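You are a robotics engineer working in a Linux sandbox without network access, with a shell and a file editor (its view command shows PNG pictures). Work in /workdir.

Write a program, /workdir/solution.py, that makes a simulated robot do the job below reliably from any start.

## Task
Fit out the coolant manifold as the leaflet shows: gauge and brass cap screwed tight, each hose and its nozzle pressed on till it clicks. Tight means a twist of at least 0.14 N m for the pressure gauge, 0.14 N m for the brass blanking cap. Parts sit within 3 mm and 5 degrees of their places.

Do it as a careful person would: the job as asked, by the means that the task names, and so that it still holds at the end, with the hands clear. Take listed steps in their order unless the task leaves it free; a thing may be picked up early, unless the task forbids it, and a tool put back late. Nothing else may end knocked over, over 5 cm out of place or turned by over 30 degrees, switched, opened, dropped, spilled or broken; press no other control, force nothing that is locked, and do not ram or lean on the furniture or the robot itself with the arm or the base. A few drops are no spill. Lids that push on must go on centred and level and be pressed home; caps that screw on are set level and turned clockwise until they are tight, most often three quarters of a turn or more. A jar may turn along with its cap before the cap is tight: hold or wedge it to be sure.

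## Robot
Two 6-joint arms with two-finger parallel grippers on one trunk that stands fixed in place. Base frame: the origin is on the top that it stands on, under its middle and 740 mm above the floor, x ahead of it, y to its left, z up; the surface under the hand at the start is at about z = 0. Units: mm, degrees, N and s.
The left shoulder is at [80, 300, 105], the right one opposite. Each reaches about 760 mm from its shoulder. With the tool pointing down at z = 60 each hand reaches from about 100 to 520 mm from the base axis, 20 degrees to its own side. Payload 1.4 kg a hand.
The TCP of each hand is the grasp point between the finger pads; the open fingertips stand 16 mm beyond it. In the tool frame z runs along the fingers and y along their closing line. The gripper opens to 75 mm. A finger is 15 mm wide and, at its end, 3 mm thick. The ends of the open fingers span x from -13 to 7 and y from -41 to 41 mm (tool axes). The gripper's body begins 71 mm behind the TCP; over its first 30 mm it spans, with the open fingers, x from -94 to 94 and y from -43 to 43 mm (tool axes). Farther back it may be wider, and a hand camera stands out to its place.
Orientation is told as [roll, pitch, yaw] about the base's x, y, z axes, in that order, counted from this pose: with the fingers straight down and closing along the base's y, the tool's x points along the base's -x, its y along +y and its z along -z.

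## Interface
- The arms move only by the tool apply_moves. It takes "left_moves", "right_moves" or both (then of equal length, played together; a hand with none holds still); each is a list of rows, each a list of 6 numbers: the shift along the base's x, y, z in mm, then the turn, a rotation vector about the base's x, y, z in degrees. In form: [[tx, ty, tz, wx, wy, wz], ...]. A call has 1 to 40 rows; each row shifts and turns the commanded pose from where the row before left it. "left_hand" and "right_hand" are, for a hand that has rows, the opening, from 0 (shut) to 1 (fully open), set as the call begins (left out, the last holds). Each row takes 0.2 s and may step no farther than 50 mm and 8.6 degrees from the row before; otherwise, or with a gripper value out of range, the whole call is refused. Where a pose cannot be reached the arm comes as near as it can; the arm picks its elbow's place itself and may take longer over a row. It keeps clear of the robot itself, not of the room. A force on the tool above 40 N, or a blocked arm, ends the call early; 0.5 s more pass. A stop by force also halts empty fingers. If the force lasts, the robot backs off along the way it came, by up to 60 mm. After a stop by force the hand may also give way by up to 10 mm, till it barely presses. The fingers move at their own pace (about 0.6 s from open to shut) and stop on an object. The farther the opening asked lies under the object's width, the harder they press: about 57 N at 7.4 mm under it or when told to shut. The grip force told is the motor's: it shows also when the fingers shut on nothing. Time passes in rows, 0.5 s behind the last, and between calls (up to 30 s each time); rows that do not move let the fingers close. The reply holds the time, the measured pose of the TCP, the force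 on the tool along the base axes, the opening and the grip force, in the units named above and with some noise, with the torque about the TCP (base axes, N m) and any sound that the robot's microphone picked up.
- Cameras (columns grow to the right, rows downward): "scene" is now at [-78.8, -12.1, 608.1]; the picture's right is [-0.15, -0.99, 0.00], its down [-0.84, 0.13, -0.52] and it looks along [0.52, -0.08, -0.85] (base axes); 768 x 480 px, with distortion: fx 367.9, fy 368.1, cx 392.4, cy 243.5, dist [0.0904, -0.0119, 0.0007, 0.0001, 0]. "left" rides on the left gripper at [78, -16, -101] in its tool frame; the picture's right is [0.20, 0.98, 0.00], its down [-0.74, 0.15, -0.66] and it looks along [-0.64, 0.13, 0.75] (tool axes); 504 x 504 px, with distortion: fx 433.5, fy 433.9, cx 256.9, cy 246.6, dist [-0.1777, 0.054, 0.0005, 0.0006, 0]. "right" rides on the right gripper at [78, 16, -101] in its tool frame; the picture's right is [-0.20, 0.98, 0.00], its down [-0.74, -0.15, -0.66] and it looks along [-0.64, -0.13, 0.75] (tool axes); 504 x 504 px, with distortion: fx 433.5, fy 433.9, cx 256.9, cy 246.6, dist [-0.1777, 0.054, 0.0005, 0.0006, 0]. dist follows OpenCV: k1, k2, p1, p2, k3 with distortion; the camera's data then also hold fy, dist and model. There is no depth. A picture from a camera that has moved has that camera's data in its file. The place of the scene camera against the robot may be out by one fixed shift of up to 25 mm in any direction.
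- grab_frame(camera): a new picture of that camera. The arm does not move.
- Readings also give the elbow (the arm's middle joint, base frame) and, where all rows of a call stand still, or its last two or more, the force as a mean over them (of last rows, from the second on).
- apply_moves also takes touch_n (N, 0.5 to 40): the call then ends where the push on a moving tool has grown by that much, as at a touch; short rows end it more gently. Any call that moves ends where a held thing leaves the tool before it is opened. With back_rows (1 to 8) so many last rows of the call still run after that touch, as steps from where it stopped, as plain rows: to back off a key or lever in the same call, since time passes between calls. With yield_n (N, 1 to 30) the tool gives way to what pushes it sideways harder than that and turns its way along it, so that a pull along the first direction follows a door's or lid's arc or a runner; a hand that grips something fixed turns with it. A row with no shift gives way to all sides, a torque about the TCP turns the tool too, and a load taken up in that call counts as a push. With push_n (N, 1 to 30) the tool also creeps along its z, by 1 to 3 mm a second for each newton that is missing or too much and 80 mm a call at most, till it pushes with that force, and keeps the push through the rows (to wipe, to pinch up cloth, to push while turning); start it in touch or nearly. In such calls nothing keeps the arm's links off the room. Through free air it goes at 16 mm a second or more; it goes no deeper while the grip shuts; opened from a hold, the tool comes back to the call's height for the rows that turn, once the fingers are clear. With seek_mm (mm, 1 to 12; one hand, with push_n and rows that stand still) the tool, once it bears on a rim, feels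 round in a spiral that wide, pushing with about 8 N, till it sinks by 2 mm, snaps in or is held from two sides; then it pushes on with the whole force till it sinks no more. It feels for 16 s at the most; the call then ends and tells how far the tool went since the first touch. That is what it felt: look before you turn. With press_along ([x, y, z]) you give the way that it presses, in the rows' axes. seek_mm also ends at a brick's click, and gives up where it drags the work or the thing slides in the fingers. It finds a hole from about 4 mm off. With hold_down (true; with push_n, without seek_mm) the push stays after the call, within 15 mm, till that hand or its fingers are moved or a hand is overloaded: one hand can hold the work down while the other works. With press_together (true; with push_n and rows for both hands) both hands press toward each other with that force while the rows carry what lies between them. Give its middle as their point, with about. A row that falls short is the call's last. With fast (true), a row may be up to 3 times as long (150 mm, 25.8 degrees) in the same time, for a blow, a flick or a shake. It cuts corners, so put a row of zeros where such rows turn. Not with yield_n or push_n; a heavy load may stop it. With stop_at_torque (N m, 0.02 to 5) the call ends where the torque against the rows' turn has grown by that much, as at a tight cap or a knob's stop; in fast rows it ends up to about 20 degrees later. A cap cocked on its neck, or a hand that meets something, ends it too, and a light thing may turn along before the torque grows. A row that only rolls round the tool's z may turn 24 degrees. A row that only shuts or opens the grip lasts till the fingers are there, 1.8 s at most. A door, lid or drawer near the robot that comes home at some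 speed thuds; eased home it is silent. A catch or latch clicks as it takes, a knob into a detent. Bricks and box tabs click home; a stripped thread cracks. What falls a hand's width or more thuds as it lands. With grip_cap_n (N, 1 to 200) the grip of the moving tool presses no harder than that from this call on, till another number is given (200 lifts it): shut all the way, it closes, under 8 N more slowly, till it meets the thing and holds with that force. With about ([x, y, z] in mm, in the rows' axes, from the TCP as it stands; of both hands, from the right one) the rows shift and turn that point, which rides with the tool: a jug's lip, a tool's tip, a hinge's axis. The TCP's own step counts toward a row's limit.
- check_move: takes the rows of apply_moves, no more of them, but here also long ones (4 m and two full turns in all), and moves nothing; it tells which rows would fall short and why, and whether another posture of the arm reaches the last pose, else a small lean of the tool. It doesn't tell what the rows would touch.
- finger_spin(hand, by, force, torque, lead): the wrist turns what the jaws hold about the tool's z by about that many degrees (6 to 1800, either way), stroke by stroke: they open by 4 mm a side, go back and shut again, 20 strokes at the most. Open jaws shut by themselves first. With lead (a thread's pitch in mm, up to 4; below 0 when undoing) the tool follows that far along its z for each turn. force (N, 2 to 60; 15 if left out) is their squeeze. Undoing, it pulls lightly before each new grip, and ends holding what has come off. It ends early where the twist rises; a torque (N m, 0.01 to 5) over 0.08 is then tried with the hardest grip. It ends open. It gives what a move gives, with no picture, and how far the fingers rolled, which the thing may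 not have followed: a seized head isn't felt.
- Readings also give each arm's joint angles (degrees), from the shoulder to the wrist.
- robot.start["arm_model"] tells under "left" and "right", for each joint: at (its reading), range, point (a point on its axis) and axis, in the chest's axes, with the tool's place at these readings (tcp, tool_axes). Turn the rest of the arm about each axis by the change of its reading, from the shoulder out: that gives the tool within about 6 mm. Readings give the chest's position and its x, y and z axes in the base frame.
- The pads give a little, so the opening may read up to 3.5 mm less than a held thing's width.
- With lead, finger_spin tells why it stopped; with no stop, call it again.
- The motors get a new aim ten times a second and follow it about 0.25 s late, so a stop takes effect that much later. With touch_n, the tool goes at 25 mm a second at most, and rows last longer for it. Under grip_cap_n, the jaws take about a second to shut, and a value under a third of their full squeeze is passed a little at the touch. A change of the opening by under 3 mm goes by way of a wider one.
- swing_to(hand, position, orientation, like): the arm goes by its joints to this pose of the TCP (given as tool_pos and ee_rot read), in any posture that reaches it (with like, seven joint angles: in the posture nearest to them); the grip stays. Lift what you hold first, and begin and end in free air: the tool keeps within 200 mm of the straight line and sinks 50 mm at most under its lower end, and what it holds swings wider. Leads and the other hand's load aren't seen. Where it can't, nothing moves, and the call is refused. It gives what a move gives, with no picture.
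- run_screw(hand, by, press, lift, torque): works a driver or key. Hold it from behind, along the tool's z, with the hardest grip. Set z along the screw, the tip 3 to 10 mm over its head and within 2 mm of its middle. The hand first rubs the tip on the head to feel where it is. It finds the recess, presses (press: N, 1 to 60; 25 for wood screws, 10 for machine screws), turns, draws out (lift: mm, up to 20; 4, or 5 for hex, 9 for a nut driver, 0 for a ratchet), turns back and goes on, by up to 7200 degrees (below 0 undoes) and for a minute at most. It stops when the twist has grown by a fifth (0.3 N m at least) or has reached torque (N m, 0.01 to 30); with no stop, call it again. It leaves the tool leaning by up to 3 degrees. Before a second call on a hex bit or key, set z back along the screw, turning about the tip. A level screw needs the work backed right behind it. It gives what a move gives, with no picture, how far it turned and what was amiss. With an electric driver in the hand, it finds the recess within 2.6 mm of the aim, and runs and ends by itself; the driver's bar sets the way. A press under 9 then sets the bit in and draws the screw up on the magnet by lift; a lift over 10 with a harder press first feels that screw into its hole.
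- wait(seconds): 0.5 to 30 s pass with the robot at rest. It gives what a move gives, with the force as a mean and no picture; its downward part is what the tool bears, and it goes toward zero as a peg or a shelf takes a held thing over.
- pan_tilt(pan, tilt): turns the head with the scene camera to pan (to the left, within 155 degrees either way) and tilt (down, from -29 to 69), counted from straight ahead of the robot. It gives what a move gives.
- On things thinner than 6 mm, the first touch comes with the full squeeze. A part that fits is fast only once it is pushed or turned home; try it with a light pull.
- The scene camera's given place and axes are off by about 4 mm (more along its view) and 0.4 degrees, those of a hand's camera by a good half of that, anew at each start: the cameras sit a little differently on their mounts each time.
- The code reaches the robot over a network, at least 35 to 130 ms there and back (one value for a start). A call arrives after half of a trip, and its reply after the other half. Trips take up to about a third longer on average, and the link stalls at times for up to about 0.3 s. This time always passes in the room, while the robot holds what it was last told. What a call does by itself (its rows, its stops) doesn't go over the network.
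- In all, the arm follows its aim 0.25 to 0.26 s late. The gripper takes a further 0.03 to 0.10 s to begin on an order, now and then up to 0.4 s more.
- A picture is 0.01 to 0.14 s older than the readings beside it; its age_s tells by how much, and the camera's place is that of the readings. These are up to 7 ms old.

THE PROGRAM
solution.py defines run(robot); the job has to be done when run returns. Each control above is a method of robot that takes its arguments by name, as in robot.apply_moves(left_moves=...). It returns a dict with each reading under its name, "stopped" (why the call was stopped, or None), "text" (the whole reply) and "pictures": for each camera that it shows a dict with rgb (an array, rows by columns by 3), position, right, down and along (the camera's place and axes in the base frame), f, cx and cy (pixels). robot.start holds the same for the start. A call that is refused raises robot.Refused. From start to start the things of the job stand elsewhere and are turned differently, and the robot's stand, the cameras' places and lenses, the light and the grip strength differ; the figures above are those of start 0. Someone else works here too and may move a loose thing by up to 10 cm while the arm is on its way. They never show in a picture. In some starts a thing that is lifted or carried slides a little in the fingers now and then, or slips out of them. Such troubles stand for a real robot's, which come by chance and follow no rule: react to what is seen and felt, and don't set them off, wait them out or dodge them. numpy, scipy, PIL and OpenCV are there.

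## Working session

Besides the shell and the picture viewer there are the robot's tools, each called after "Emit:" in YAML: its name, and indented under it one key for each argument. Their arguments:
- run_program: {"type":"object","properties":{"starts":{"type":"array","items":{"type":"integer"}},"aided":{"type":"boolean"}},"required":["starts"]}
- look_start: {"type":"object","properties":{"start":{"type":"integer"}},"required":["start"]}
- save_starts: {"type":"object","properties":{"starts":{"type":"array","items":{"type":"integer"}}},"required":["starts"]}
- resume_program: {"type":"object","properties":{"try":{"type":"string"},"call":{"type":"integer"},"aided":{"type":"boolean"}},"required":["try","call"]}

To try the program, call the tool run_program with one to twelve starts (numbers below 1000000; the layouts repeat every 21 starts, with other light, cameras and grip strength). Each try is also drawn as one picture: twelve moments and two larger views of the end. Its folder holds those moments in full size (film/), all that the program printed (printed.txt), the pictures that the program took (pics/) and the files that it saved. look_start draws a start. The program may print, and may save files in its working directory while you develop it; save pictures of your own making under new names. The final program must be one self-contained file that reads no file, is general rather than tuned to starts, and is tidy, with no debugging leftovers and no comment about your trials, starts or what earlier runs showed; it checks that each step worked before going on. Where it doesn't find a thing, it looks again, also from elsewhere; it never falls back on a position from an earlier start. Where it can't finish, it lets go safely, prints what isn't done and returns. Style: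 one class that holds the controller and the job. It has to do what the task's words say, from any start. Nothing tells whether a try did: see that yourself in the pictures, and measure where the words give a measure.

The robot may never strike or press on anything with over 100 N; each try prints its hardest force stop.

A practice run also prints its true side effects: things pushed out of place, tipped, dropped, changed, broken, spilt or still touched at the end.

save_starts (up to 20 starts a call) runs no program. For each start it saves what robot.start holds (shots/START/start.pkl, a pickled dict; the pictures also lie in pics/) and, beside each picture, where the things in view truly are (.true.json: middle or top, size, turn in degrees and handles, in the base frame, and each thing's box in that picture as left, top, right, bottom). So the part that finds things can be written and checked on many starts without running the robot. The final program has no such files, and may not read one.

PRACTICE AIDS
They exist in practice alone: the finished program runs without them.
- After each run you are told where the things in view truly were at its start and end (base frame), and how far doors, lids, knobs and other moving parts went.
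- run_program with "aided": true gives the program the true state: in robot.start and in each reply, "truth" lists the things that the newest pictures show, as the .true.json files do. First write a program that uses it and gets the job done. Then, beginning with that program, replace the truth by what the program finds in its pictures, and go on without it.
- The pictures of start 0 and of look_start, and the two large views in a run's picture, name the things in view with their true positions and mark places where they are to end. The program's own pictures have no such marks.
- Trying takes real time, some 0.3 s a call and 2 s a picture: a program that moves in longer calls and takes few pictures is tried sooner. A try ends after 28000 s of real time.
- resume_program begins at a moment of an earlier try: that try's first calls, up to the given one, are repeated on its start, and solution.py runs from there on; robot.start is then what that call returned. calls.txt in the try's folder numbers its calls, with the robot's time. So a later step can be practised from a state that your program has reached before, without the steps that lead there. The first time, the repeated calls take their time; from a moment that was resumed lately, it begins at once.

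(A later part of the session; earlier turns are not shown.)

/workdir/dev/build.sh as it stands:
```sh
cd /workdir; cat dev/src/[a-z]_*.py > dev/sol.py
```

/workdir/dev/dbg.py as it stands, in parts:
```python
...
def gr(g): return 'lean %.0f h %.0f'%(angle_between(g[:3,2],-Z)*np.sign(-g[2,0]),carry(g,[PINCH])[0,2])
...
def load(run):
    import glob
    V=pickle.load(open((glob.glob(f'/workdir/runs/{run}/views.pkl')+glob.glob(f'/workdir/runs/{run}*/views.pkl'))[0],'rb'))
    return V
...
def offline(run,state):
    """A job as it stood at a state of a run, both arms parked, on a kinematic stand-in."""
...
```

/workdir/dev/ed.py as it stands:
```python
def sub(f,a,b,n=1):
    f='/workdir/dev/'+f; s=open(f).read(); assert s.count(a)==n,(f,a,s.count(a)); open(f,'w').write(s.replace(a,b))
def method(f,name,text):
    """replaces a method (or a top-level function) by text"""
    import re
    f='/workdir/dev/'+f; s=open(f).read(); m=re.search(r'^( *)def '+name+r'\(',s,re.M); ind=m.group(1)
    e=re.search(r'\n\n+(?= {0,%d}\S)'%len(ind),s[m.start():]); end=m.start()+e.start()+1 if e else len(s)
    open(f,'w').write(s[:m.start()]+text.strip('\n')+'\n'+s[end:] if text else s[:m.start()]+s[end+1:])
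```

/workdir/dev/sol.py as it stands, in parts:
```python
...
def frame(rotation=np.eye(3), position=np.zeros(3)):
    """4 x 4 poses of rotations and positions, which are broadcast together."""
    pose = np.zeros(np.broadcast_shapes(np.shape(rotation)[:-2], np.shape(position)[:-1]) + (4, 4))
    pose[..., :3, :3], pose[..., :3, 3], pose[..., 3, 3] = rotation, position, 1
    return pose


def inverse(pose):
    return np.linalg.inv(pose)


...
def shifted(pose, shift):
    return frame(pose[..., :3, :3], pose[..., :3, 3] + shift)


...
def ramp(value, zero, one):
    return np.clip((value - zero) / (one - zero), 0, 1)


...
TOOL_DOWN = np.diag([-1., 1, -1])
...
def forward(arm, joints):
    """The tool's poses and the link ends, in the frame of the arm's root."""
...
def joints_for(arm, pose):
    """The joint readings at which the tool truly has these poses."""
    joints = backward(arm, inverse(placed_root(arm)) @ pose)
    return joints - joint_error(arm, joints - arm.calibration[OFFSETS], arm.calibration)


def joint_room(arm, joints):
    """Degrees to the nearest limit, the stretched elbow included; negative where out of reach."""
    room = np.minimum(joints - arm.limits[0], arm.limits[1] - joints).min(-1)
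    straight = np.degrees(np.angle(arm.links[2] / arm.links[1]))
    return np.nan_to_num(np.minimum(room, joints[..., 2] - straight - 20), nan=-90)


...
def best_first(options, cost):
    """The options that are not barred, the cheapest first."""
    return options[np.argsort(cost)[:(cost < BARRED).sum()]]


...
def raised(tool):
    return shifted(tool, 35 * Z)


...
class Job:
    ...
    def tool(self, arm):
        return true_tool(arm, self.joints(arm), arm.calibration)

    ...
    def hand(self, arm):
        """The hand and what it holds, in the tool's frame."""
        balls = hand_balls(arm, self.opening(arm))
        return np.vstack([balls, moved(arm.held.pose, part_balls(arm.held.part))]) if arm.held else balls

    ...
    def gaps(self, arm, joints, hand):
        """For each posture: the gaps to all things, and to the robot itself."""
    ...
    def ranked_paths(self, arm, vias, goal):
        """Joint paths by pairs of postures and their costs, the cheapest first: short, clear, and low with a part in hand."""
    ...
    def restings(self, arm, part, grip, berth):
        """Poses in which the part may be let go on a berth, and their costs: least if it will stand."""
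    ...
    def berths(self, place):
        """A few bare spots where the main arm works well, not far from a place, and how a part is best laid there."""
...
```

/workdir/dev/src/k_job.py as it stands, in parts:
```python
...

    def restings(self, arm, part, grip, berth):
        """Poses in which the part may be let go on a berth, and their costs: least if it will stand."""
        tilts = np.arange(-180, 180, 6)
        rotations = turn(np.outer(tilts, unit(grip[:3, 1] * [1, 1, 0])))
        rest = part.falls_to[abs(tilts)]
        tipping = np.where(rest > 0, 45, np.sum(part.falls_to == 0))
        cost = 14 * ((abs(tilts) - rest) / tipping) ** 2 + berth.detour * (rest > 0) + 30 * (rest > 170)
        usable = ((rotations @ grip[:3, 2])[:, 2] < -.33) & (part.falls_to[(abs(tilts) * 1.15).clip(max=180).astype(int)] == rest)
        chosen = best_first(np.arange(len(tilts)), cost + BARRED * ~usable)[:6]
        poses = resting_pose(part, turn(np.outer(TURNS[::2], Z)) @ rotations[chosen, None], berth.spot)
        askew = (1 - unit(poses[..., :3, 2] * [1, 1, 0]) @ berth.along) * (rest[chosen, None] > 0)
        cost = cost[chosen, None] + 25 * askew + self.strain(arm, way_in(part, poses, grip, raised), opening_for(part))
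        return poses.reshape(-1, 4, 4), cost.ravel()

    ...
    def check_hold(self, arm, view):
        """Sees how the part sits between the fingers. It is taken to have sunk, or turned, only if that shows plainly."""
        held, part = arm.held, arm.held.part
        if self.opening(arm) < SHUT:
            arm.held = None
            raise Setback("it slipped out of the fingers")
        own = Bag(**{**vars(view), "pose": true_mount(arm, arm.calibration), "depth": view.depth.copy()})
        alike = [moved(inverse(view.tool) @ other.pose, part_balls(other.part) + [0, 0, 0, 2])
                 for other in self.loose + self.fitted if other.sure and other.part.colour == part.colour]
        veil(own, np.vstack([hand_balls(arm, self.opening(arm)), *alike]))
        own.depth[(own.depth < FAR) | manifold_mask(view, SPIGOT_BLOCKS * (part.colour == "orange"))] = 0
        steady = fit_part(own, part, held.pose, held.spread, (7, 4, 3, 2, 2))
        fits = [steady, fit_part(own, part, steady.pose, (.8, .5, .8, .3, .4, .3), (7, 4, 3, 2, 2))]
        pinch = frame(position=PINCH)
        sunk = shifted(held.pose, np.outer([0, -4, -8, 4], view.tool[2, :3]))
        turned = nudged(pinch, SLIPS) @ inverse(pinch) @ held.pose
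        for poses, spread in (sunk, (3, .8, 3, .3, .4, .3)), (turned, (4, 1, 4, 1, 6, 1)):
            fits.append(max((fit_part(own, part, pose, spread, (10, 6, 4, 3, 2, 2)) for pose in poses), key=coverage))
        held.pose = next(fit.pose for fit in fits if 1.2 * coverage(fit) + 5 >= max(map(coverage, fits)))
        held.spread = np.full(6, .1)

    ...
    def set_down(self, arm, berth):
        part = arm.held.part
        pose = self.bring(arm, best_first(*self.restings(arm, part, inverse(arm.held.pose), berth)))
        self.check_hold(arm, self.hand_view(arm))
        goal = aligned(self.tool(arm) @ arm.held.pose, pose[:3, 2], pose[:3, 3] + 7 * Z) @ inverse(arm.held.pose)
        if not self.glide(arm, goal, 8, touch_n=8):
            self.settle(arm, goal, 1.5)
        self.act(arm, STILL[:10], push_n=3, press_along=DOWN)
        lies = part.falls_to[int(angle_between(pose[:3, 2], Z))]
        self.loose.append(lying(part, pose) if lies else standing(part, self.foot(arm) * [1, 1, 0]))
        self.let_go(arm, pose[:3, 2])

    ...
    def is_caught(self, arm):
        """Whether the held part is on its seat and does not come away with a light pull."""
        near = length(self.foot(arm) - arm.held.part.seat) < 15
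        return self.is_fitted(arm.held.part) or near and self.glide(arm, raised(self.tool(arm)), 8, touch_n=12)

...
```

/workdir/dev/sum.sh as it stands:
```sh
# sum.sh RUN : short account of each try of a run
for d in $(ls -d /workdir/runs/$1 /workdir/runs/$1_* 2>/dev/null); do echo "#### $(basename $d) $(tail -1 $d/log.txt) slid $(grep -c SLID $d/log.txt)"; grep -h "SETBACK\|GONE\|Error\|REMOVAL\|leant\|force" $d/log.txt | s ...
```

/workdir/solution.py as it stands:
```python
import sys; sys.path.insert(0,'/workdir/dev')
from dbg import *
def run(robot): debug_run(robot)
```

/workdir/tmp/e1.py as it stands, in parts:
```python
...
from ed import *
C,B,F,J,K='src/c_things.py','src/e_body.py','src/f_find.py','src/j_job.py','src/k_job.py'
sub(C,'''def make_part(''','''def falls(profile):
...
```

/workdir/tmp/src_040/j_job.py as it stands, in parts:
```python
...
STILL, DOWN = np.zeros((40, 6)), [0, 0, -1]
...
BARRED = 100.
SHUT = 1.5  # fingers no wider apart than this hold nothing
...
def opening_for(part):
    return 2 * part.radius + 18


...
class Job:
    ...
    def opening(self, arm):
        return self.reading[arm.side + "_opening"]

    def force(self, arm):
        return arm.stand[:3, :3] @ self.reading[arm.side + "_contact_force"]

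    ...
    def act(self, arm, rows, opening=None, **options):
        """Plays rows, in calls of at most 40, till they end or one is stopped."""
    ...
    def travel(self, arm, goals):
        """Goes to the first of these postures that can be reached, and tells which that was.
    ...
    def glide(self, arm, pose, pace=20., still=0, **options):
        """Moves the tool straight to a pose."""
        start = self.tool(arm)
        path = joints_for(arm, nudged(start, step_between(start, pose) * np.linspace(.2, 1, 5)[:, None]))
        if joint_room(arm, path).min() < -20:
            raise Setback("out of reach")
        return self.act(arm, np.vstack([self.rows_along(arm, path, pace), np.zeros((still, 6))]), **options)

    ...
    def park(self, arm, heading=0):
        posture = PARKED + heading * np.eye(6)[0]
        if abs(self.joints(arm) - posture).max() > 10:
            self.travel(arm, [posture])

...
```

```bash
cd /workdir; sh dev/sum.sh 041 2>&1 | cut -c1-200; for s in 68 101; do echo == $s; grep -n "SETBACK\|check\|DIRECT\|REMOVAL" runs/041_start$s/log.txt | cut -c1-210 | head -40; done
```

```text
#### 041_start100 real time 1067 cpu 67 MB 277 slid 0
turned 1081 1093
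needle [0.9 0.3] [340, -220, 154], 0 shower [0.1 0.8] [340, -178, 122], 0 wide [-0.4  0.2] [340, -262, 92], 1
The manifold is fitted out.
#### 041_start101 real time 1199 cpu 125 MB 302 slid 2
      1 REMOVAL WIDE(-243,-198|1.8) none 56.6s
      1 REMOVAL sweep WIDE(-243,-198|1.8) right 19 to [-210.9 -229.8   14.2] 23.2s
      2 ('no free way')
turned 1079 1082
needle [-0.  -0.1] [297, 170, 154], 0 shower [-0.   0.2] [327, 199, 122], 0 wide [0.7 0.8] [267, 140, 92], 1
The manifold is fitted out.
#### 041_start102 real time 1155 cpu 90 MB 295 slid 0
      1 REMOVAL BRAS(-203,-51|1.6) right 12 lean -16 h 12 to [-197.3 -270.3    0. ] cost 4 detour 100 7.6s
turned 1082 1087
needle [0.8 0.4] [340, -220, 154], 1 shower [-0.   0.4] [340, -178, 122], 0 wide [0.5 0.8] [340, -262, 92], 1
The manifold is fitted out.
#### 041_start68 real time 1392 cpu 134 MB 254 slid 0
      1 ('the move was stopped: stopped in row 7 (right hand): the held thing left the tool; the commanded pose is now the measured one')
      1 REMOVAL BRAS~87(-223,118|1.8) right 1 lean -61 h 11 to [-232.8 -292.2    0. ] cost 35 detour 100 5.3s
      1 ('no free way')
      1 REMOVAL BRAS~179(-241,83|1.5) right 16 lean 147 h 6 to [-159.3 -328.     0. ] cost 42 detour 26 40.9s
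      1 REMOVAL BRAS~86(-156,-323|1.7) right 15 lean 53 h 11 to [ -54.6 -337.7    0. ] cost 13 detour 100 21.6s
      1 ('no free way')
turned 1081 1082
needle [0.5 0.4] [290, -220, 154], 0 shower [0.1 0.1] [290, -178, 122], 0 wide [ 1.  -0.6] [290, -262, 92], 0
The manifold is fitted out.
#### 041_start92 real time 1089 cpu 65 MB 286 slid 3
turned 1079 1088
needle [1.2 0.3] [340, -120, 154], 1 shower [-0.5  0.2] [340, -78, 122], 0 wide [2.  0.2] [340, -162, 92], 1
The manifold is fitted out.
#### 041_start93 real time 1019 cpu 63 MB 290 slid 0
turned 1079 1082
needle [0.3 0.2] [340, -170, 154], 0 shower [0.3 0.5] [340, -128, 122], 0 wide [0.5 0.3] [340, -212, 92], 1
The manifold is fitted out.
#### 041_start94 real time 1097 cpu 73 MB 294 slid 0
      1 ('it is not where it was')
turned 1080 1084
needle [0.8 0.3] [340, -220, 154], 1 shower [-0.2  0.3] [340, -178, 122], 0 wide [1.6 0.1] [340, -262, 92], 1
The manifold is fitted out.
#### 041_start95 real time 1123 cpu 92 MB 303 slid 1
      1 REMOVAL NEED(53,14|1.6) left 15 lean 11 h 12 to [-131.    62.8    0. ] cost 7 detour 100 23.8s
turned 1082 1087
needle [ 0.6 -0.2] [297, 169, 154], 1 shower [-1.2  1.1] [327, 200, 122], 1 wide [0.5 0.4] [267, 140, 92], 0
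The manifold is fitted out.
#### 041_start96 real time 1098 cpu 83 MB 301 slid 0
      1 ('it is not where it was')
      1 REMOVAL BRAS~26(14,-136|1.6) right 6 lean 19 h 13 to [-184.7 -244.7    0. ] cost 27 detour 100 5.1s
      1 ('it slipped out of the fingers')
turned 1080 1082
needle [-0.  -0.2] [340, -220, 154], 0 shower [0.3 0.5] [340, -178, 122], 1 wide [-0.2  0.4] [340, -262, 92], 1
The manifold is fitted out.
#### 041_start97 real time 1258 cpu 117 MB 297 slid 0
      1 ('it is not where it was')
      1 REMOVAL NEED~103(44,-115|1.8) right 16 lean 116 h 6 to [ -65.7 -341.8    0. ] cost 51 detour 33 62.8s
      1 REMOVAL NEED~102(-63,-343|1.8) right 1 lean 70 h 10 to [-262.3 -346.1    0. ] cost 19 detour 100 6.5s
turned 1077 1109
needle [0.6 0.3] [240, -120, 154], 0 shower [0.1 0.6] [240, -78, 122], 1 wide [0.8 1. ] [240, -162, 92], 1
The manifold is fitted out.
#### 041_start98 real time 1120 cpu 69 MB 293 slid 0
turned 1081 1085
needle [ 0.3 -0.3] [340, -220, 154], 0 shower [-0.1  0.8] [340, -178, 122], 1 wide [0.7 0.2] [340, -262, 92], 0
The manifold is fitted out.
#### 041_start99 real time 1085 cpu 63 MB 298 slid 0
turned 1079 1082
needle [0.4 0.2] [340, -220, 154], 0 shower [0.5 1. ] [340, -178, 122], 1 wide [0.1 0.5] [340, -262, 92], 1
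The manifold is fitted out.
== 68
35:DIRECT PRES(-200,176|1.9) 14 cost 1.1 lean 0 h 26 1.3s
138:DIRECT BRAS(-170,116|1.8) 13 cost 1.2 lean 0 h 11 0.8s
160:SETBACK Setback('the move was stopped: stopped in row 7 (right hand): the held thing left the tool; the commanded pose is now the measured one')
207:DIRECT BRAS~87(-223,118|1.8) 0 cost 100.0  0.0s
212:REMOVAL BRAS~87(-223,118|1.8) right 1 lean -61 h 11 to [-232.8 -292.2    0. ] cost 35 detour 100 5.3s
234:SETBACK Setback('no free way')
252:DIRECT BRAS~179(-241,83|1.5) 0 cost 100.0  0.0s
257:REMOVAL BRAS~179(-241,83|1.5) right 16 lean 147 h 6 to [-159.3 -328.     0. ] cost 42 detour 26 40.9s
301:DIRECT BRAS~86(-156,-323|1.7) 0 cost 100.0  0.0s
306:REMOVAL BRAS~86(-156,-323|1.7) right 15 lean 53 h 11 to [ -54.6 -337.7    0. ] cost 13 detour 100 21.6s
344:DIRECT BRAS(-55,-340|1.8) 13 cost 1.2 lean 0 h 11 1.2s
437:DIRECT MEDI^(31,188|1.7) 26 cost 3.4 lean 55 h 35 3.0s
452:DIRECT SHOR(157,291|1.7) 11 cost 2.0 lean 42 h 28 1.3s
463:DIRECT NEED(69,109|1.7) 17 cost 3.6 lean 33 h 13 1.2s
474:DIRECT SHOW(82,-133|1.9) 30 cost 2.8 lean 17 h 28 1.7s
485:DIRECT WIDE(58,33|1.7) 21 cost 10.0 lean -1 h 12 1.3s
496:DIRECT LONG^(85,189|1.7) 28 cost 1.4 lean 34 h 53 1.0s
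540:SETBACK Setback('no free way')
554:DIRECT MEDI^(31,188|1.8) 31 cost 2.9 lean 54 h 41 1.3s
600:DIRECT SHOR(157,290|1.6) 15 cost 1.7 lean 44 h 32 1.1s
643:DIRECT NEED(68,109|1.8) 19 cost 3.5 lean 30 h 13 1.0s
692:DIRECT SHOW(81,-133|1.9) 31 cost 2.7 lean 18 h 28 1.1s
746:DIRECT WIDE(56,30|1.7) 20 cost 12.6 lean -3 h 11 1.2s
== 101
34:DIRECT PRES(-104,121|1.9) 13 cost 1.1 lean 0 h 26 0.8s
131:DIRECT BRAS(-121,31|1.8) 12 cost 1.2 lean 0 h 11 0.7s
238:DIRECT MEDI^(-7,256|1.7) 30 cost 2.7 lean 54 h 39 2.4s
249:DIRECT SHOR(-187,103|1.8) 39 cost 2.0 lean 42 h 27 1.7s
260:DIRECT NEED(70,62|1.8) 20 cost 3.4 lean 31 h 13 0.9s
271:DIRECT SHOW(-110,-100|1.9) 21 cost 4.6 lean 42 h 28 2.5s
294:DIRECT WIDE(-243,-198|1.8) 0 cost 100.0  4.0s
299:REMOVAL WIDE(-243,-198|1.8) none 56.6s
300:REMOVAL sweep WIDE(-243,-198|1.8) right 19 to [-210.9 -229.8   14.2] 23.2s
302:253 check right hand would fall short: row 35, 36 (row 35: the arm would meet the other arm; short by 16.0 mm and 0.0 degrees; another posture of the arm reaches the last pose)
303:254 check right hand would fall short: row 35, 36 (row 35: the arm would meet the other arm; short by 15.0 mm and 0.0 degrees; another posture of the arm reaches the last pose)
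304:255 check right hand would fall short: row 35, 36 (row 35: the arm would meet the other arm; short by 4.0 mm and 0.0 degrees; another posture of the arm reaches the last pose)
305:256 check right hand would fall short: row 36 (row 36: the arm would meet the other arm; short by 24.0 mm and 0.0 degrees; another posture of the arm reaches the last pose)
306:257 check right hand would fall short: row 37 (row 37: the arm would meet the other arm; short by 12.0 mm and 1.0 degrees; another posture of the arm reaches the last pose)
307:258 check right hand would fall short: row 34, 35, 36 (row 34: the arm would meet the other arm; short by 7.0 mm and 2.0 degrees; another posture of the arm reaches the last pose)
308:259 check right hand would fall short: row 35, 36 (row 35: the arm would meet the other arm; short by 7.0 mm and 1.0 degrees; another posture of the arm reaches the last pose)
309:260 check right hand would fall short: row 34, 35, 36 (row 34: the arm would meet the other arm; short by 4.0 mm and 3.0 degrees; another posture of the arm reaches the last pose)
310:261 check right hand would fall short: row 35, 36 (row 35: the arm would meet the other arm; short by 9.0 mm and 0.0 degrees; another posture of the arm reaches the last pose)
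311:262 check right hand would fall short: row 36, 37 (row 36: the arm would meet the other arm; short by 17.0 mm and 3.0 degrees; another posture of the arm reaches the last pose)
312:263 check right hand would fall short: row 34, 35, 36 (row 34: the arm would meet the other arm; short by 11.0 mm and 2.0 degrees; another posture of the arm reaches the last pose)
330:DIRECT WIDE(-194,-234|1.8) 36 cost 4.9 lean 3 h 10 1.6s
333:SETBACK Setback('no free way')
339:SETBACK Setback('no free way')
353:DIRECT LONG^(46,269|1.8) 37 cost 1.3 lean 33 h 54 1.3s
402:DIRECT MEDI^(-7,255|1.8) 27 cost 2.7 lean 54 h 39 1.3s
449:DIRECT SHOR(-188,103|1.8) 40 cost 1.8 lean 42 h 31 4.1s
497:DIRECT NEED(69,62|1.8) 19 cost 3.5 lean 22 h 13 1.1s
545:DIRECT SHOW(-110,-101|1.9) 24 cost 4.3 lean 44 h 29 1.1s
593:DIRECT WIDE(-202,-237|1.8) 38 cost 5.0 lean 4 h 11 1.5s
```

```bash
cd /workdir; sed -n '155,160p;208,240p;515,552p' runs/041_start68/log.txt | grep -v "^   spot" | cut -c1-200; echo; sed -n '313,352p' runs/041_start101/log.txt | cut -c1-220
```

```text
136 view 21 right - 
   hold 35 1.00 35 36 38 [0.6 0.5 1.8] [0.4 0.6 0.1] foot [-170.7  117.5   40.8] ('true', [119.0, -106.0, 49.0], 0, -84.0)
   stroke (np.float64(350.0), np.float64(110.0))
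STOPPED stopped in row 7 (right hand): the held thing left the tool; the commanded pose is now the measured one
  138 r 28  t 261.7 p [-111.   101.7   84.7] up [-7.5 -5.2] F [ 0.6 -1.3 -0.4] M [0.01, 0.01, -0.01] o 0.0 34.2 ['stopped in row 7 (right hand): the held thing left the tool; the comma']
SETBACK Setback('the move was stopped: stopped in row 7 (right hand): the held thing left the tool; the commanded pose is now the measured one')
REMOVAL BRAS~87(-223,118|1.8) right 1 lean -61 h 11 to [-232.8 -292.2    0. ] cost 35 detour 100 5.3s
  183 l 25  t 342.4 p [ 49.3 522.5 429.7] F [-1.  -0.7  0.4] M [0.02, -0.01, 0.01] o 50.0 0.1 
  184 r 1 {'right_hand': 0.58} t 343.1 p [ 37.2 -77.6 459.3] F [ 0.7  0.2 -1.2] M [-0.03, -0.01, 0.04] o 43.8 0.0 
  186 r 22  t 348.3 p [-239.   103.6   52.5] F [ 0.5 -1.  -0.8] M [0.0, -0.01, 0.05] o 43.8 0.1 
187 view 35 right - 
   grades share 0.95 match 0.88 shown 1.00 fill 0.83 |
   again [ 5.1  6.   2.2 -1.5  0.5 -3.3] [-214.2  131.5   15.2]
  188 r 3 {'touch_n': 9} t 349.6 p [-232.5  110.9   38.6] F [-0.7 -1.8  0.2] M [-0.02, -0.02, -0.05] o 43.8 0.1 
  189 r 1  t 350.4 p [-229.9  111.6   37.4] F [ 0.5  0.3 -1.3] M [-0.02, -0.03, -0.04] o 43.8 0.1 
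  190 r 1  t 351.1 p [-230.7  113.9   39.6] F [-0.9  0.1 -0.8] M [0.02, -0.02, 0.0] o 43.8 0.0 
191 view 36 right - 
   grades share 0.95 match 0.84 shown 1.00 fill 0.86 |
   again [ 1.1  1.5 -0.7  2.9 -1.3  2.7] [-213.1  133.    14.5]
  192 r 3 {'touch_n': 9} t 352.6 p [-226.   119.7   26.3] F [-0.4  0.8  0.4] M [0.02, 0.04, -0.01] o 43.8 0.0 
  193 r 1  t 353.3 p [-223.9  120.3   24.9] F [-2.6 -0.   3.4] M [0.06, 0.09, -0.01] o 43.8 0.1 
  194 r 1  t 354.1 p [-223.6  120.3   24.9] F [-2.  -0.8  3.7] M [-0.01, 0.09, 0.01] o 43.8 0.1 
  195 r 1 {'right_hand': 0.0} t 355.5 p [-223.   120.3   24.5] F [-0.5  1.   2.5] M [-0.05, 0.03, 0.03] o 24.7 50.0 
   grasped lean -61 h 11
  196 r 2  t 356.5 p [-221.5  117.2   34.7] up [-23.5 -52.3] F [ 0.6 -0.4 -1.4] M [0.03, 0.03, -0.01] o 24.7 50.3 
  197 r 6  t 358.2 p [-231.7  110.1   59.5] up [-23.3 -52.3] F [ 0.8 -1.1 -1.1] M [-0.01, 0.0, 0.0] o 24.7 50.2 
198 view 37 right - 
   hold 26 0.81 26 25 26 [ 0.8  0.3 -2.7] [ 0.9  0.3 -1.9] foot [-222.5  124.    49.3] ('true', [64.0, -108.0, 48.0], 90, 155.0)
SETBACK Setback('no free way')
STATE st198.pkl call 198
  199 r 1 {'right_hand': 0.58} t 359.6 p [-232.2  111.5   61.3] F [ 0.6 -1.4 -0.8] M [-0.01, 0.0, 0.04] o 43.9 0.1 
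  200 r 7  t 361.6 p [-247.8   96.6   94.8] F [-0.2 -0.7 -1.8] M [0.02, 0.0, 0.03] o 43.9 0.0 
==== LOCATE brass blanking cap
STATE st200.pkl call 200
  202 r 19  t 366.2 p [ 35.1 -76.5 462.8] F [0.5 1.  0.9] M [0.02, 0.03, -0.03] o 43.9 0.0 
   hold 83 0.90 84 85 83 [-0.3 -0.3 -0.6] [-0.3 -0.3 -0.3] foot [ 82.4 177.4  44.7] ('true', [371.0, -43.0, 97.0], 1, -89.0)
  397 r 18  t 737.2 p [ -3.2  -3.2 135.1] up [-1.1  0. ] F [ 0.5 -0.3 -0.7] M [-0.03, -0.01, -0.03] o 15.8 49.9 
398 view 75 right - 
   hold 72 0.77 71 81 82 [-0.2  1.   0.6] [0. 0. 0.] foot [ 3.4  0.2 75.9] ('true', [291.0, -220.0, 129.0], 2, -148.0)
  399 r 4  t 739.1 p [ -5.9  -4.4 107.5] up [0.2 0.3] F [1.5 0.6 1. ] M [0.01, 0.04, 0.03] o 15.8 50.2 
  400 r 1  t 739.8 p [ -5.4  -3.9 107.8] up [0.1 0.3] F [-0.1 -0.3 -0.5] M [-0.01, 0.05, -0.01] o 15.8 49.7 
  401 r 1  t 740.6 p [ -6.3  -3.3 104.2] up [0.1 0.1] F [-0.2  0.6  0. ] M [-0.01, 0.01, 0.01] o 15.8 50.0 
  402 r 1  t 741.3 p [ -7.3  -3.9 104.5] up [ 0.3 -0.1] F [ 0.3  0.1 -0.7] M [-0.01, -0.02, -0.02] o 15.8 50.2 
  403 r 1  t 742.1 p [ -4.1  -3.1 108.6] up [-0.1 -0.2] F [-0.9 -0.1 -0.7] M [-0.01, 0.04, 0.04] o 15.8 49.6 
  404 r 1  t 742.9 p [ -3.7  -4.3 108.2] up [-0.1 -0.2] F [ 0.7 -0.4  0. ] M [0.0, 0.01, -0.04] o 15.8 50.4 
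405 view 76 right placed [-0.2 -0.2 -0.2  0.  -0.   0.1]
   hold 69 0.74 69 71 73 [-0.2  0.8  0.6] [0. 0. 0.] foot [ 1.3 -0.9 48.9] ('true', [290.0, -221.0, 102.0], 1, -148.0)
  406 r 1  t 744.1 p [ -4.7  -3.4 107.1] up [ 0.  -0.1] F [ 1.2 -1.4  0.1] M [0.02, -0.02, -0.01] o 15.8 49.7 
407 view 77 right placed [ 0.3 -0.6 -0.3  0.1 -0.1 -0.1]
   hold 69 0.73 68 71 71 [-0.2  0.3  0.1] [-0.1 -0.  -0. ] foot [ 0.9 -0.6 47.8] ('true', [290.0, -221.0, 101.0], 1, -148.0)
  408 r 15 {'push_n': 15, 'press_along': [0, 0, -1]} t 748.2 p [-4.2 -1.8 92.9] up [-1.3 -0.7] F [-4.9 -3.  14.7] M [0.01, 0.46, 0.04] o 15.8 49.2 ['heard: snap']
  409 r 4  t 749.6 p [-4.1 -2.2 95.3] up [-0.4 -0.2] F [-2.8 -1.1  2.9] M [0.26, -0.43, -0.04] o 15.8 49.9 
  410 r 3  t 750.7 p [-4.3 -2.1 95.3] up [-0.4 -0.2] F [-1.8 -1.9  1.9] M [0.18, -0.4, 0.0] o 15.8 50.0 
  411 r 3  t 751.9 p [-4.2 -2.6 95.2] up [0.2 0.1] F [-0.9 -0.8  0.3] M [0.16, -0.45, -0.01] o 15.8 50.5 
  412 r 1 {'right_hand': 0.47} t 752.9 p [-8.  -3.9 92.5] up [1.3 0.5] F [-0.1  0.2 -0.6] M [-0.02, -0.01, 0.0] o 34.5 0.0 
  413 r 10  t 755.4 p [-36.5 -21.8 140.6] F [-0.8  0.5 -0.3] M [0.0, 0.0, -0.03] o 34.5 0.0 
414 view 78 right placed [ 0.3  0.2 -0.3  0.  -0.2 -0. ]
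PRESENT long hose 1 0.80 [0. 0.] ('true', [290.0, -220.0, 89.0], 0, -148.0)
==== LOCATE medium hose
STATE st414.pkl call 414
SETBACK Setback('no free way')
STATE st414.pkl call 414
  415 r 1 {'right_hand': 0.46} t 756.5 p [-36.4 -21.8 140.7] F [-0.1  0.2 -0.3] M [0.03, 0.0, 0.02] o 34.5 0.1 
  416 r 8  t 758.6 p [-56.1 -31.7 173.5] F [-0.1  0.7 -0.6] M [-0.01, 0.02, 0.02] o 34.5 0.1 
==== LOCATE medium hose
STATE st416.pkl call 416
  418 r 12  t 761.7 p [ 37.4 -79.2 458.1] F [-1.  -0.5 -0.1] M [0.01, 0.01, -0.04] o 34.5 0.0 
419 scene 79
   found show(77,-130|0.7) wide(56,32|0.7) wide(57,107|0.6) shor(152,288|0.7) medi(35,187|0.8)
   loose SHOW(82,-133|1.9) WIDE(58,33|1.7) NEED(69,107|1.8) MEDI^(31,188|1.7) SHOR(155,291|1.6)
  421 r 14  t 765.8 p [-28.  146.8 152.3] F [ 1.1  0.5 -0.2] M [-0.02, 0.02, 0.02] o 34.5 0.0 
422 view 80 right - 
   found need^(61,107|1.6) SHOR(155,292|1.7) MEDI^(31,188|1.8)

  265 r 14  t 482.4 p [-245.6 -180.4   63.5] F [-0.4 -0.3  0.5] M [-0.02, -0.01, -0.03] o 0.0 38.2 
266 view 41 right - 
  267 r 1  t 483.3 p [-247.3 -180.    61.4] F [ 1.4 -2.5 -0.3] M [0.01, 0.02, -0.03] o 0.0 38.4 
  268 r 1  t 484.0 p [-248.2 -181.7   62. ] F [ 0.4 -0.4 -0.4] M [0.03, -0.01, 0.02] o 0.0 38.6 
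  269 r 6 {'touch_n': 8} t 486.3 p [-254.1 -178.3   32.1] F [1.4 0.3 1.4] M [-0.05, 0.02, -0.02] o 0.0 38.2 
  270 r 7 {'touch_n': 8} t 489.0 p [-226.8 -206.    32.1] F [-1.6  1.4  4.5] M [-0.15, 0.03, -0.02] o 0.0 38.3 
  271 r 8  t 491.1 p [-211.3 -218.5   48.8] F [ 0.1 -0.6 -0.7] M [0.03, 0.05, 0.02] o 0.0 38.5 
==== LOCATE wide nozzle
STATE st271.pkl call 271
  273 r 34  t 498.8 p [ 370.4 -294.9  423.9] F [-0.9  0.6 -1.2] M [0.0, -0.02, -0.01] o 0.0 38.4 
274 scene 42
   found wide(-199,-233|0.6) show(-111,-100|0.8) need(67,59|0.6) long(52,277|0.7) shor(-186,101|0.6) medi(-2,264|0.7) shor~89(-27,470|0.7)
   loose LONG^(45,269|1.8) MEDI^(-7,256|1.7) SHOR(-187,103|1.8) NEED(70,62|1.8) SHOW(-110,-100|1.9) WIDE~0(-211,-230|1.5)
  276 l 26  t 505.9 p [-240. -234.   80.] F [-0.4  0.4  0.8] M [0.01, 0.02, -0.03] o 43.6 0.1 
277 view 43 left - 
   found WIDE(-194,-234|1.8)
   loose LONG^(45,269|1.8) MEDI^(-7,256|1.7) SHOR(-187,103|1.8) NEED(70,62|1.8) SHOW(-110,-100|1.9) WIDE(-194,-234|1.8)
DIRECT WIDE(-194,-234|1.8) 36 cost 4.9 lean 3 h 10 1.6s
==== LOCATE long hose
STATE st277.pkl call 277
SETBACK Setback('no free way')
STATE st277.pkl call 277
  278 l 1 {'left_hand': 0.58} t 508.5 p [-240.1 -233.9   79.9] F [ 0.4 -1.1  0.1] M [0.0, -0.01, -0.03] o 43.6 0.0 
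  279 l 7  t 510.5 p [-247.7 -233.6  117.2] F [1.  1.4 0.3] M [-0.04, 0.0, 0.0] o 43.6 0.1 
==== LOCATE long hose
STATE st279.pkl call 279
SETBACK Setback('no free way')
STATE st279.pkl call 279
  280 l 1 {'left_hand': 0.58} t 511.4 p [-247.6 -233.7  117.2] F [ 0.7  0.1 -0.7] M [0.02, -0.02, 0.0] o 43.6 0.0 
  281 l 7  t 512.5 p [-251.8 -234.   138.1] F [ 0.8  0.5 -0.1] M [0.02, -0.02, -0.02] o 43.6 0.1 ['left hand out of reach, approached as far as the arm can: row 3 (row 3']
==== LOCATE long hose
STATE st281.pkl call 281
  283 l 31  t 519.5 p [-68.4 117.1 454.3] F [0.1 0.5 1.6] M [0.0, 0.03, -0.03] o 43.6 0.1 
284 scene 44
   found wide(-199,-233|0.6) show(-111,-100|0.8) need(67,59|0.6) need~103(413,-299|0.6) long(52,277|0.7) shor(-186,101|0.6) medi(-2,264|0.7)
   loose LONG^(45,269|1.8) MEDI^(-7,256|1.7) SHOR(-187,103|1.8) NEED(70,62|1.8) SHOW(-110,-100|1.9) WIDE(-194,-234|1.8)
  286 l 13  t 523.9 p [ 13.9 216.5 145.7] F [-0.3 -1.7 -0.3] M [0.0, 0.0, -0.01] o 43.6 0.1 
287 view 45 left - 
   found LONG^(46,269|1.8) MEDI^(-6,256|1.7)
   loose SHOR(-187,103|1.8) NEED(70,62|1.8) SHOW(-110,-100|1.9) WIDE(-194,-234|1.8) LONG^(46,269|1.8) MEDI^(-6,256|1.7)
```

```bash
cd /workdir/dev; cat > t71.py <<'E'
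from dbg import *
run='041_start68'
j=offline(run,'st198'); V=load(run); arm=j.main; q=V[37]['q']; print('q',q,'room',joint_room(arm,q), arm.limits)
T=arm.root@forward(arm,q)[0]; r=j.spy.r.r; r['right_tool_pos']=T[:3,3]; r['right_ee_rot']=Rotation.from_matrix(T[:3,:3]@TOOL_DOWN).as_euler('xyz',degrees=True); r['right_opening']=24.7
grip=inverse(arm.held.pose); print(gr(grip)); print(grip)
print('gaps',j.gaps(arm,q[None],j.hand(arm)))
for berth in [Bag(spot=np.array([-232.8,-292.2,0]),along=X,detour=100)]+list(j.berths(j.tool(arm)[:3,3])):
    poses,cost=j.restings(arm,arm.held.part,grip,berth); print(berth.spot,len(cost),np.sort(cost)[:5])
    P=best_first(poses,cost)
    if len(P):
        tools=P@inverse(arm.held.pose); G=joints_for(arm,np.stack([raised(tools),tools],1))
        for g in G[:3]:
            lift=j.random.normal([0,-18,-12,0,0,0],[7,12,14,14,6,6],(40,2,6))*.6
            vias=q+(g[0]-q)*np.sort(j.random.uniform(0,1,(40,2,1)),1)+lift
            p,c=j.ranked_paths(arm,vias,g[0]); print('   ',g[0],len(c),c[:3])
E
python3 t71.py
```

```text
q [103.1 -24.7  50.9  52.6 -29.3  28.1] room 34.134267357135464 [[-148.  -88.  -88.  -88.  -88. -118.]
 [ 173.  118.   85.   88.   88.  118.]]
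lean -63 h 10
[[  0.4   0.3   0.9 -10.5]
 [  0.1  -1.    0.2  -2.5]
 [  0.9   0.   -0.5  15.7]
 [  0.    0.    0.    1. ]]
gaps [[ 70.8  36.8  68.7  52.3 192.7 329.4 362.1 275.6 273.9 234.4 306.5 272.6 191.6  10.3   8.3]]
[-232.8 -292.2    0. ] 108 [108.  108.6 119.7 147.5 160. ]
[-161.5   86.8    0. ] 108 [107.7 107.7 155.1 156.6 157.2]
[-129.1   35.2    0. ] 108 [107.7 107.7 108.7 110.4 111.4]
[-224.9 -281.9    0. ] 108 [110.4 112.2 114.1 139.1 164.7]
[ -93.  -308.1    0. ] 108 [107.7 107.7 108.  119.7 119.8]
```

```bash
cd /workdir/dev; python3 - <<'E'
from ed import *
sub('src/k_job.py','''    def restings(self, arm, part, grip, berth):
        """Poses in which the part may be let go on a berth, and their costs: least if it will stand."""''','''    def restings(self, arm, part, grip, berth, most=6):
        """Poses, at the most promising tilts, in which the part may be let go on a berth; cheapest if it will stand."""''')
sub('src/k_job.py','cost + BARRED * ~usable)[:6]','cost + BARRED * ~usable)[:most]')
sub('src/k_job.py','self.restings(arm, part, inverse(arm.held.pose), berth)))','self.restings(arm, part, inverse(arm.held.pose), berth, 24)))')
method('src/k_job.py','recover','''
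    def put_away(self, arm):
        """Sets the held part down on a bare spot or, failing that, lowers it till it touches."""
        for berth in self.berths(self.tool(arm)[:3, 3]):
            with suppress(*self.troubles):
                if self.holds(arm):
                    self.set_down(arm, berth)
        if self.holds(arm):
            self.glide(arm, shifted(self.tool(arm), (10 - self.tool(arm)[2, 3]) * Z), 8, touch_n=5)

    def recover(self):
        """After a setback: nothing stays in the fingers, and they come clear."""
        for arm in self.arms:
            with suppress(*self.troubles):
                if self.holds(arm) and not self.is_caught(arm):
                    self.put_away(arm)
            held, arm.held = arm.held, None
            with suppress(*self.troubles):
                if self.tool(arm)[2, 3] < 200:
                    self.act(arm, STILL[:1], opening_for(held.part) if held else max(self.opening(arm), 30))
                    self.glide(arm, self.tool(arm) @ frame(position=-40 * Z), 8, 2)
''')
sub('src/j_job.py','''    def force(self, arm):''','''    def holds(self, arm):
        return bool(arm.held) and self.opening(arm) > SHUT

    def force(self, arm):''')
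sub('src/j_job.py','self.travel(arm, [posture])','self.travel(arm, [posture] * 4)')
sub('src/k_job.py','''        if self.opening(arm) < SHUT:
            arm.held = None''','''        if not self.holds(arm):
            arm.held = None''')
E
sh build.sh; sed -i 's/j.restings(arm,arm.held.part,grip,berth)/j.restings(arm,arm.held.part,grip,berth,24)/' t71.py; python3 t71.py; grep -n "SLID" ../runs/041_start{92,101,95}/log.txt | cut -c1-230
```

```text
q [103.1 -24.7  50.9  52.6 -29.3  28.1] room 34.134267357135464 [[-148.  -88.  -88.  -88.  -88. -118.]
 [ 173.  118.   85.   88.   88.  118.]]
lean -63 h 10
[[  0.4   0.3   0.9 -10.5]
 [  0.1  -1.    0.2  -2.5]
 [  0.9   0.   -0.5  15.7]
 [  0.    0.    0.    1. ]]
gaps [[ 70.8  36.8  68.7  52.3 192.7 329.4 362.1 275.6 273.9 234.4 306.5 272.6 191.6  10.3   8.3]]
[-232.8 -292.2    0. ] 180 [3.7 4.1 4.5 5.1 5.4]
    [-46.5 -11.2  52.4  58.8 -34.4 -81.3] 40 [ 906.9  970.1 1220.8]
    [-55.6  12.2  30.2  74.6 -26.9 -46.8] 40 [774.6 816.8 825.1]
    [-50.    2.   41.1  66.7 -31.5 -62.3] 40 [720.3 854.5 862.6]
[-161.5   86.8    0. ] 378 [3.7 3.7 5.3 5.4 5.4]
    [ 18.7 -20.2  58.5  61.4  30.8  81.1] 40 [352.7 375.7 380. ]
    [22.6 -5.5 48.3 66.6 28.1 62.6] 40 [351.6 369.6 391.6]
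    [ 84.4  18.2  23.4  82.3 -18.3 -27.5] 37 [403.7 433.7 444.7]
[-129.1   35.2    0. ] 378 [3.8 3.8 3.9 4.4 5.2]
    [-0.9 -9.5 51.7 69.  27.2 58.7] 38 [447.6 468.5 479.9]
    [ -6.5 -24.2  60.8  66.3  30.2  75. ] 39 [529.  555.2 577.6]
    [ 83.5   0.2  43.7  72.8 -27.3 -47.8] 40 [459.6 525.7 528.5]
[-224.9 -281.9    0. ] 378 [3.7 3.7 4.2 5.1 5.4]
    [-42.5 -10.9  52.2  61.1 -34.  -76.6] 40 [842.3 907.4 972.9]
    [-46.8   2.   41.3  68.3 -30.7 -58.7] 39 [763.9 817.8 832.9]
    [-52.9  11.8  30.9  75.4 -25.9 -44.1] 39 [771.3 854.7 858.8]
[ -93.  -308.1    0. ] 378 [3.7 3.8 3.9 4.9 4.9]
    [-83.1   6.6  35.6  58.5  30.6  79.1] 40 [782.3 866.8 880.3]
    [-80.3  18.2  21.7  70.9  27.3  59.3] 38 [772.9 795.7 804.7]
    [-82.8  -7.1  49.2  45.7  30.3 103.1] 40 [916.1 949.1 956.1]
../runs/041_start92/log.txt:364:   SLID-TURNED 11 0.44 12 10 23 [ 1.4 -2.5  2. ] [ 1.4 -2.5  2. ] foot [173.1 234.8  38.4] ('true', [517.0, 113.0, 90.0], 1, -76.0)
../runs/041_start92/log.txt:367:   SLID 25 0.16 55 83 68 [-1.6  2.9 -4.1] [-1.2  2.7 -0.2] foot [ 1.8 -0.4 75.4] ('true', [339.0, -121.0, 128.0], 2, -76.0)
../runs/041_start92/log.txt:596:   SLID 14 0.31 14 22 31 [-4.7  6.2  3.9] [-0.9 -1.2 -0. ] foot [-116.4  -63.2   37. ] ('true', [224.0, -184.0, 50.0], 2, -86.0)
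../runs/041_start101/log.txt:563:   SLID-TURNED 23 0.43 23 24 41 [ 0.7 -2.2  0.8] [ 0.7 -2.2  0.8] foot [-117.7  -86.    33.9] ('true', [153.0, 195.0, 49.0], 1, -124.0)
../runs/041_start101/log.txt:614:   SLID 13 0.44 20 29 31 [0.7 0.2 3.9] [ 1.5 -1.9  0.1] foot [ -0.2 -39.2 113.8] ('true', [268.0, 141.0, 126.0], 1, -159.0)
../runs/041_start95/log.txt:579:   SLID 16 0.47 15 28 28 [ 1.5 -5.6  1.5] [ 1.6 -6.   0.1] foot [  56.4 -286.4   46.9] ('true', [136.0, -72.0, 53.0], 2, 80.0)
```

```bash
cd /workdir/dev; cat t58.py | head -50; cat t47.py | head -40
```

```text
"""synthetic drops against the leaflet"""
from t47 import *
for seed in eval(sys.argv[1]):
    r=np.random.default_rng(seed); run='034_start%d'%r.choice([21,23,24,27,28,29,30,31,38]); part=PARTS[seed%8]
    j=offline(run,stage(run,part)); j.log=lambda *a:0; j.loose=[t for t in j.loose if t.part.name!=part.name and t.sure]
    for _ in range(20000):
        c=np.r_[r.uniform(120,200),r.uniform(-150,150),0]; tilts=[t for t in np.flatnonzero(np.bincount(part.falls_to)>25) if t and t<170]
        t=lying(FALLEN_GAUGE if part is GAUGE else part,resting_pose(part,turn(r.uniform(0,360)*Z)@turn(r.choice(tilts)*Y),c)); b=moved(t.pose,part_balls(part))
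        room=on_map(j.clutter[TALL],b[None])[0]
        if min(part_gap(b,o) for o in j.loose+[seated(CAP)])>0 and 1<room.min()<5 and (seed%16<8 or room.max()<2*part.radius) and on_map(j.slant,b[None]).min()>.4: break
    j.loose.append(t); s=brief(t); t0=time.time(); ax=t.pose[:2,2]
    print(seed,run[9:],s[:-5]+')','%d'%np.degrees(np.arctan2(ax[1],ax[0])),*chain(j,t)[0],'%.0fs'%(time.time()-t0),flush=True)
"""synthetic drops: plans the chain of moves offline"""
from dbg import *
import glob
def stage(run,part):
    L=open(f'/workdir/runs/{run}/log.txt').read().split('\n')
    i=[i for i,l in enumerate(L) if l=='==== LOCATE '+part.name][-1]; return L[i+1].split()[1][:-4]
def drop(j,part,r):
    j.loose=[t for t in j.loose if t.part.name!=part.name and t.sure]
    while 1:
        c=np.r_[r.normal(0,80),r.normal(part.seat[1]*.5,130),0]; tilts=[t for t in np.flatnonzero(np.bincount(part.falls_to)>25) if t]
        t=lying(FALLEN_GAUGE if part is GAUGE else part,resting_pose(part,turn(r.uniform(0,360)*Z)@turn(r.choice(tilts)*Y),c)); b=moved(t.pose,part_balls(part))
        t.stands=t.pose[2,2]<-.99
        if min([block_gap(b,*k) for k in MANIFOLD_BLOCKS]+[part_gap(b,o) for o in j.loose])>0 and min(on_map(j.clutter[h],b[None]).min() for h in (LOW,TALL))>8 and on_map(j.clutter[BULKY],b[None]).min()>-5 and length((b[:,:3]-j.main.stand[:3,3])[:,:2]).min()>80: break
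    j.loose.append(t); return t
def chain(j,t):
    out=[]; part=t.part
    for left in range(4,-1,-1):
        g,c=j.direct(t); m=j.removal(t,c-8) if c>15 and left else None
        if not m and len(g): return out+['direct %.0f %s'%(c,gr(g[0])[5:])],True
        m=m or j.clearing(t)
        if m and hasattr(m,'pushed'):
            out.append('%s rake %s'%(m.arm.side[0],(m.pushed.pose-t.pose)[:2,3].round())); t.pose=m.pushed.pose; continue
        if not m: return out+['STUCK'],False
        j.forget(m.thing); p=m.thing.part; pose=best_first(*j.restings(m.arm,p,m.grips[0],m.berth))[0]; rest=p.falls_to[int(angle_between(pose[:3,2],Z))]
        h=unit(pose[:3,2]*[1,1,0]); new=lying(p,resting_pose(p,swing(X,h)@turn(rest*Y),m.berth.spot)) if rest else standing(GAUGE if p is FALLEN_GAUGE else p,m.berth.spot)
        j.loose.append(new); out.append('%s%s %s>%d(%.0f)'%(m.arm.side[0],'' if m.thing is t else p.name[:4],gr(m.grips[0]).split()[1],rest,m.cost))
        if m.thing is t: t=new
    return out+['OUT'],False
if __name__=='__main__':
  for seed in eval(sys.argv[1]):
    r=np.random.default_rng(seed); run='034_start%d'%r.choice([21,23,24,25,26,27,28,29,30,31,38]); part=PARTS[seed%8]
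    j=offline(run,stage(run,part)); j.log=lambda *a:0; t=drop(j,part,r); s=brief(t); t0=time.time(); ax=t.pose[:2,2]
    print(seed,run[9:],s[:-5]+')','%d'%np.degrees(np.arctan2(ax[1],ax[0])),*chain(j,t)[0],'%.0fs'%(time.time()-t0),flush=True)
```

```bash
cd /workdir/dev; S="[1,9,17,25,33,41,49,57,0,8,16,24,6,14,7,15]"; (timeout 560 python3 t47.py "$S" > ../tmp/a.txt 2>&1 &) ; mkdir -p ../tmp/devb; cp *.py ../tmp/devb/; cd ../tmp/devb; python3 - <<'E'
s=open('sol.py').read()
a='''        chosen = best_first(np.arange(len(tilts)), cost + BARRED * ~usable)[:most]'''
b='''        chosen = best_first(np.arange(len(tilts)), cost + 15 * ramp((rotations @ grip[:3, 2])[:, 2], -.7, -.33) + BARRED * ~usable)[:most]'''
assert a in s; open('sol.py','w').write(s.replace(a,b))
E
timeout 560 python3 t47.py "$S" > ../b.txt 2>&1; sleep 5; cat ../a.txt; echo; cat ../b.txt
```

```text
1 27 BRAS~180(66,-7) -18 r -162>180(75) r 146>90(41) r 54>0(13) direct 1 0 h 11 52s
Traceback (most recent call last):
  File "/workdir/dev/t47.py", line 32, in <module>
    j=offline(run,stage(run,part)); j.log=lambda *a:0; t=drop(j,part,r); s=brief(t); t0=time.time(); ax=t.pose[:2,2]
  File "/workdir/dev/dbg.py", line 151, in offline
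    V=load(run); m=job_for(V)
  File "/workdir/dev/dbg.py", line 121, in load
    V=pickle.load(open((glob.glob(f'/workdir/runs/{run}/views.pkl')+glob.glob(f'/workdir/runs/{run}*/views.pkl'))[0],'rb'))
                       ~~~~~~~~~~~~~~~~~~~~~~~~~~~~~~~~~~~~~~~~~~~~~~~~~~~~~~~~~~~~~~~~~~~~~~~~~~~~~~~~~~~~~~~~~~^^^
IndexError: list index out of range

1 27 BRAS~180(66,-7) -18 r -162>180(75) r 146>90(41) r 54>0(13) direct 1 0 h 11 59s
Traceback (most recent call last):
  File "/workdir/tmp/devb/t47.py", line 32, in <module>
    j=offline(run,stage(run,part)); j.log=lambda *a:0; t=drop(j,part,r); s=brief(t); t0=time.time(); ax=t.pose[:2,2]
  File "/workdir/tmp/devb/dbg.py", line 151, in offline
    V=load(run); m=job_for(V)
  File "/workdir/tmp/devb/dbg.py", line 121, in load
    V=pickle.load(open((glob.glob(f'/workdir/runs/{run}/views.pkl')+glob.glob(f'/workdir/runs/{run}*/views.pkl'))[0],'rb'))
                       ~~~~~~~~~~~~~~~~~~~~~~~~~~~~~~~~~~~~~~~~~~~~~~~~~~~~~~~~~~~~~~~~~~~~~~~~~~~~~~~~~~~~~~~~~~^^^
IndexError: list index out of range
```

```bash
cd /workdir/dev; sed -i "s/run='034_start%d'%r.choice(\[21,23,24,25,26,27,28,29,30,31,38\])/run='041_start%d'%r.choice([92,93,94,95,96,97,98,99,100,101,102])/" t47.py ../tmp/devb/t47.py; S="[1,9,17,25,33,41,49,57,0,8,16,24,6,14,7,15]"; (timeout 560 python3 t47.py "$S" > ../tmp/a.txt 2>&1 &) ; cd ../tmp/devb; timeout 560 python3 t47.py "$S" > ../b.txt 2>&1; sleep 5; cat ../a.txt; echo; cat ../b.txt; df -h /workdir | tail -1
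```

```text
1 97 BRAS~180(66,-7) -18 r -158>180(74) r 147>90(44) r 56>0(14) direct 1 0 h 11 55s
9 96 BRAS~180(19,-265) -80 r 146>90(37) r 54>0(15) direct 1 0 h 11 31s
17 100 BRAS~89(-152,-48) -139 r -85>0(47) direct 1 0 h 11 25s
25 97 BRAS~180(178,203) -83 r 148>90(55) r 65>0(17) direct 1 0 h 11 29s
33 101 BRAS~89(-45,27) 91 l 82>0(47) direct 1 0 h 11 22s
41 99 BRAS~180(-106,94) -175 r 151>90(44) r 59>0(15) direct 1 0 h 11 33s
49 92 BRAS~89(111,-19) -135 r -66>0(23) direct 1 0 h 11 5s
57 92 BRAS~180(37,153) 122 l 150>90(48) r 56>0(14) direct 1 0 h 11 32s
0 101 PRES~180(-43,97) -141 l -134>90(33) l 51>0(10) direct 1 0 h 26 23s
8 99 PRES~52(-107,-127) -76 r 16>0(7) direct 1 0 h 26 5s
16 97 PRES~89(50,185) 125 r 63>0(23) direct 1 0 h 26 4s
24 96 PRES~180(-23,261) -70 r -135>90(40) r 51>0(10) direct 1 0 h 26 28s
6 96 SHOW~180(142,-311) 134 r 160>78(36) r 48>0(5) direct 3 17 h 26 51s
14 93 SHOW~78(-28,183) -85 r -53>0(17) direct 2 18 h 28 14s
7 102 WIDE~99(-36,-150) 1 r 123>99(37) r 66>0(15) direct 4 42 h 13 42s
15 102 WIDE~99(32,-89) -101 r rake [ 32. -32.] r 72>0(19) direct 4 43 h 13 50s

1 97 BRAS~180(66,-7) -18 r -158>180(74) r 147>90(44) r 56>0(14) direct 1 0 h 11 62s
9 96 BRAS~180(19,-265) -80 r 146>90(37) r 54>0(15) direct 1 0 h 11 34s
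17 100 BRAS~89(-152,-48) -139 r -85>0(47) direct 1 0 h 11 28s
25 97 BRAS~180(178,203) -83 r 148>90(55) r 65>0(17) direct 1 0 h 11 32s
33 101 BRAS~89(-45,27) 91 l 82>0(47) direct 1 0 h 11 24s
41 99 BRAS~180(-106,94) -175 r 151>90(44) r 59>0(15) direct 1 0 h 11 37s
49 92 BRAS~89(111,-19) -135 r -63>0(23) direct 1 0 h 11 5s
57 92 BRAS~180(37,153) 122 l 150>90(48) r 56>0(14) direct 1 0 h 11 34s
0 101 PRES~180(-43,97) -141 l -134>90(33) l 51>0(10) direct 1 0 h 26 24s
8 99 PRES~52(-107,-127) -76 r 16>0(7) direct 1 0 h 26 6s
16 97 PRES~89(50,185) 125 r 63>0(23) direct 1 0 h 26 5s
24 96 PRES~180(-23,261) -70 r -135>90(42) r 51>0(12) direct 1 0 h 26 29s
6 96 SHOW~180(142,-311) 134 r 160>78(36) r 48>0(5) direct 3 17 h 26 51s
14 93 SHOW~78(-28,183) -85 r -53>0(17) direct 2 18 h 28 14s
7 102 WIDE~99(-36,-150) 1 r 123>99(37) r 66>0(15) direct 4 42 h 13 43s
15 102 WIDE~99(32,-89) -101 r rake [ 32. -32.] r 72>0(19) direct 4 43 h 13 48s
/dev/vda        252G   15G   67G  18% /
```

```bash
cd /workdir; sh dev/build.sh; cp dev/sol.py solution.py; cp dev/sol.py tmp/sol_042.py; grep -n "truth\|open(\|pickle" solution.py; python3 -m pyflakes solution.py 2>&1 | head; awk 'length>130' solution.py | wc -l; wc -l solution.py
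```

```text
python3.13: No module named pyflakes
0
1971 solution.py
```

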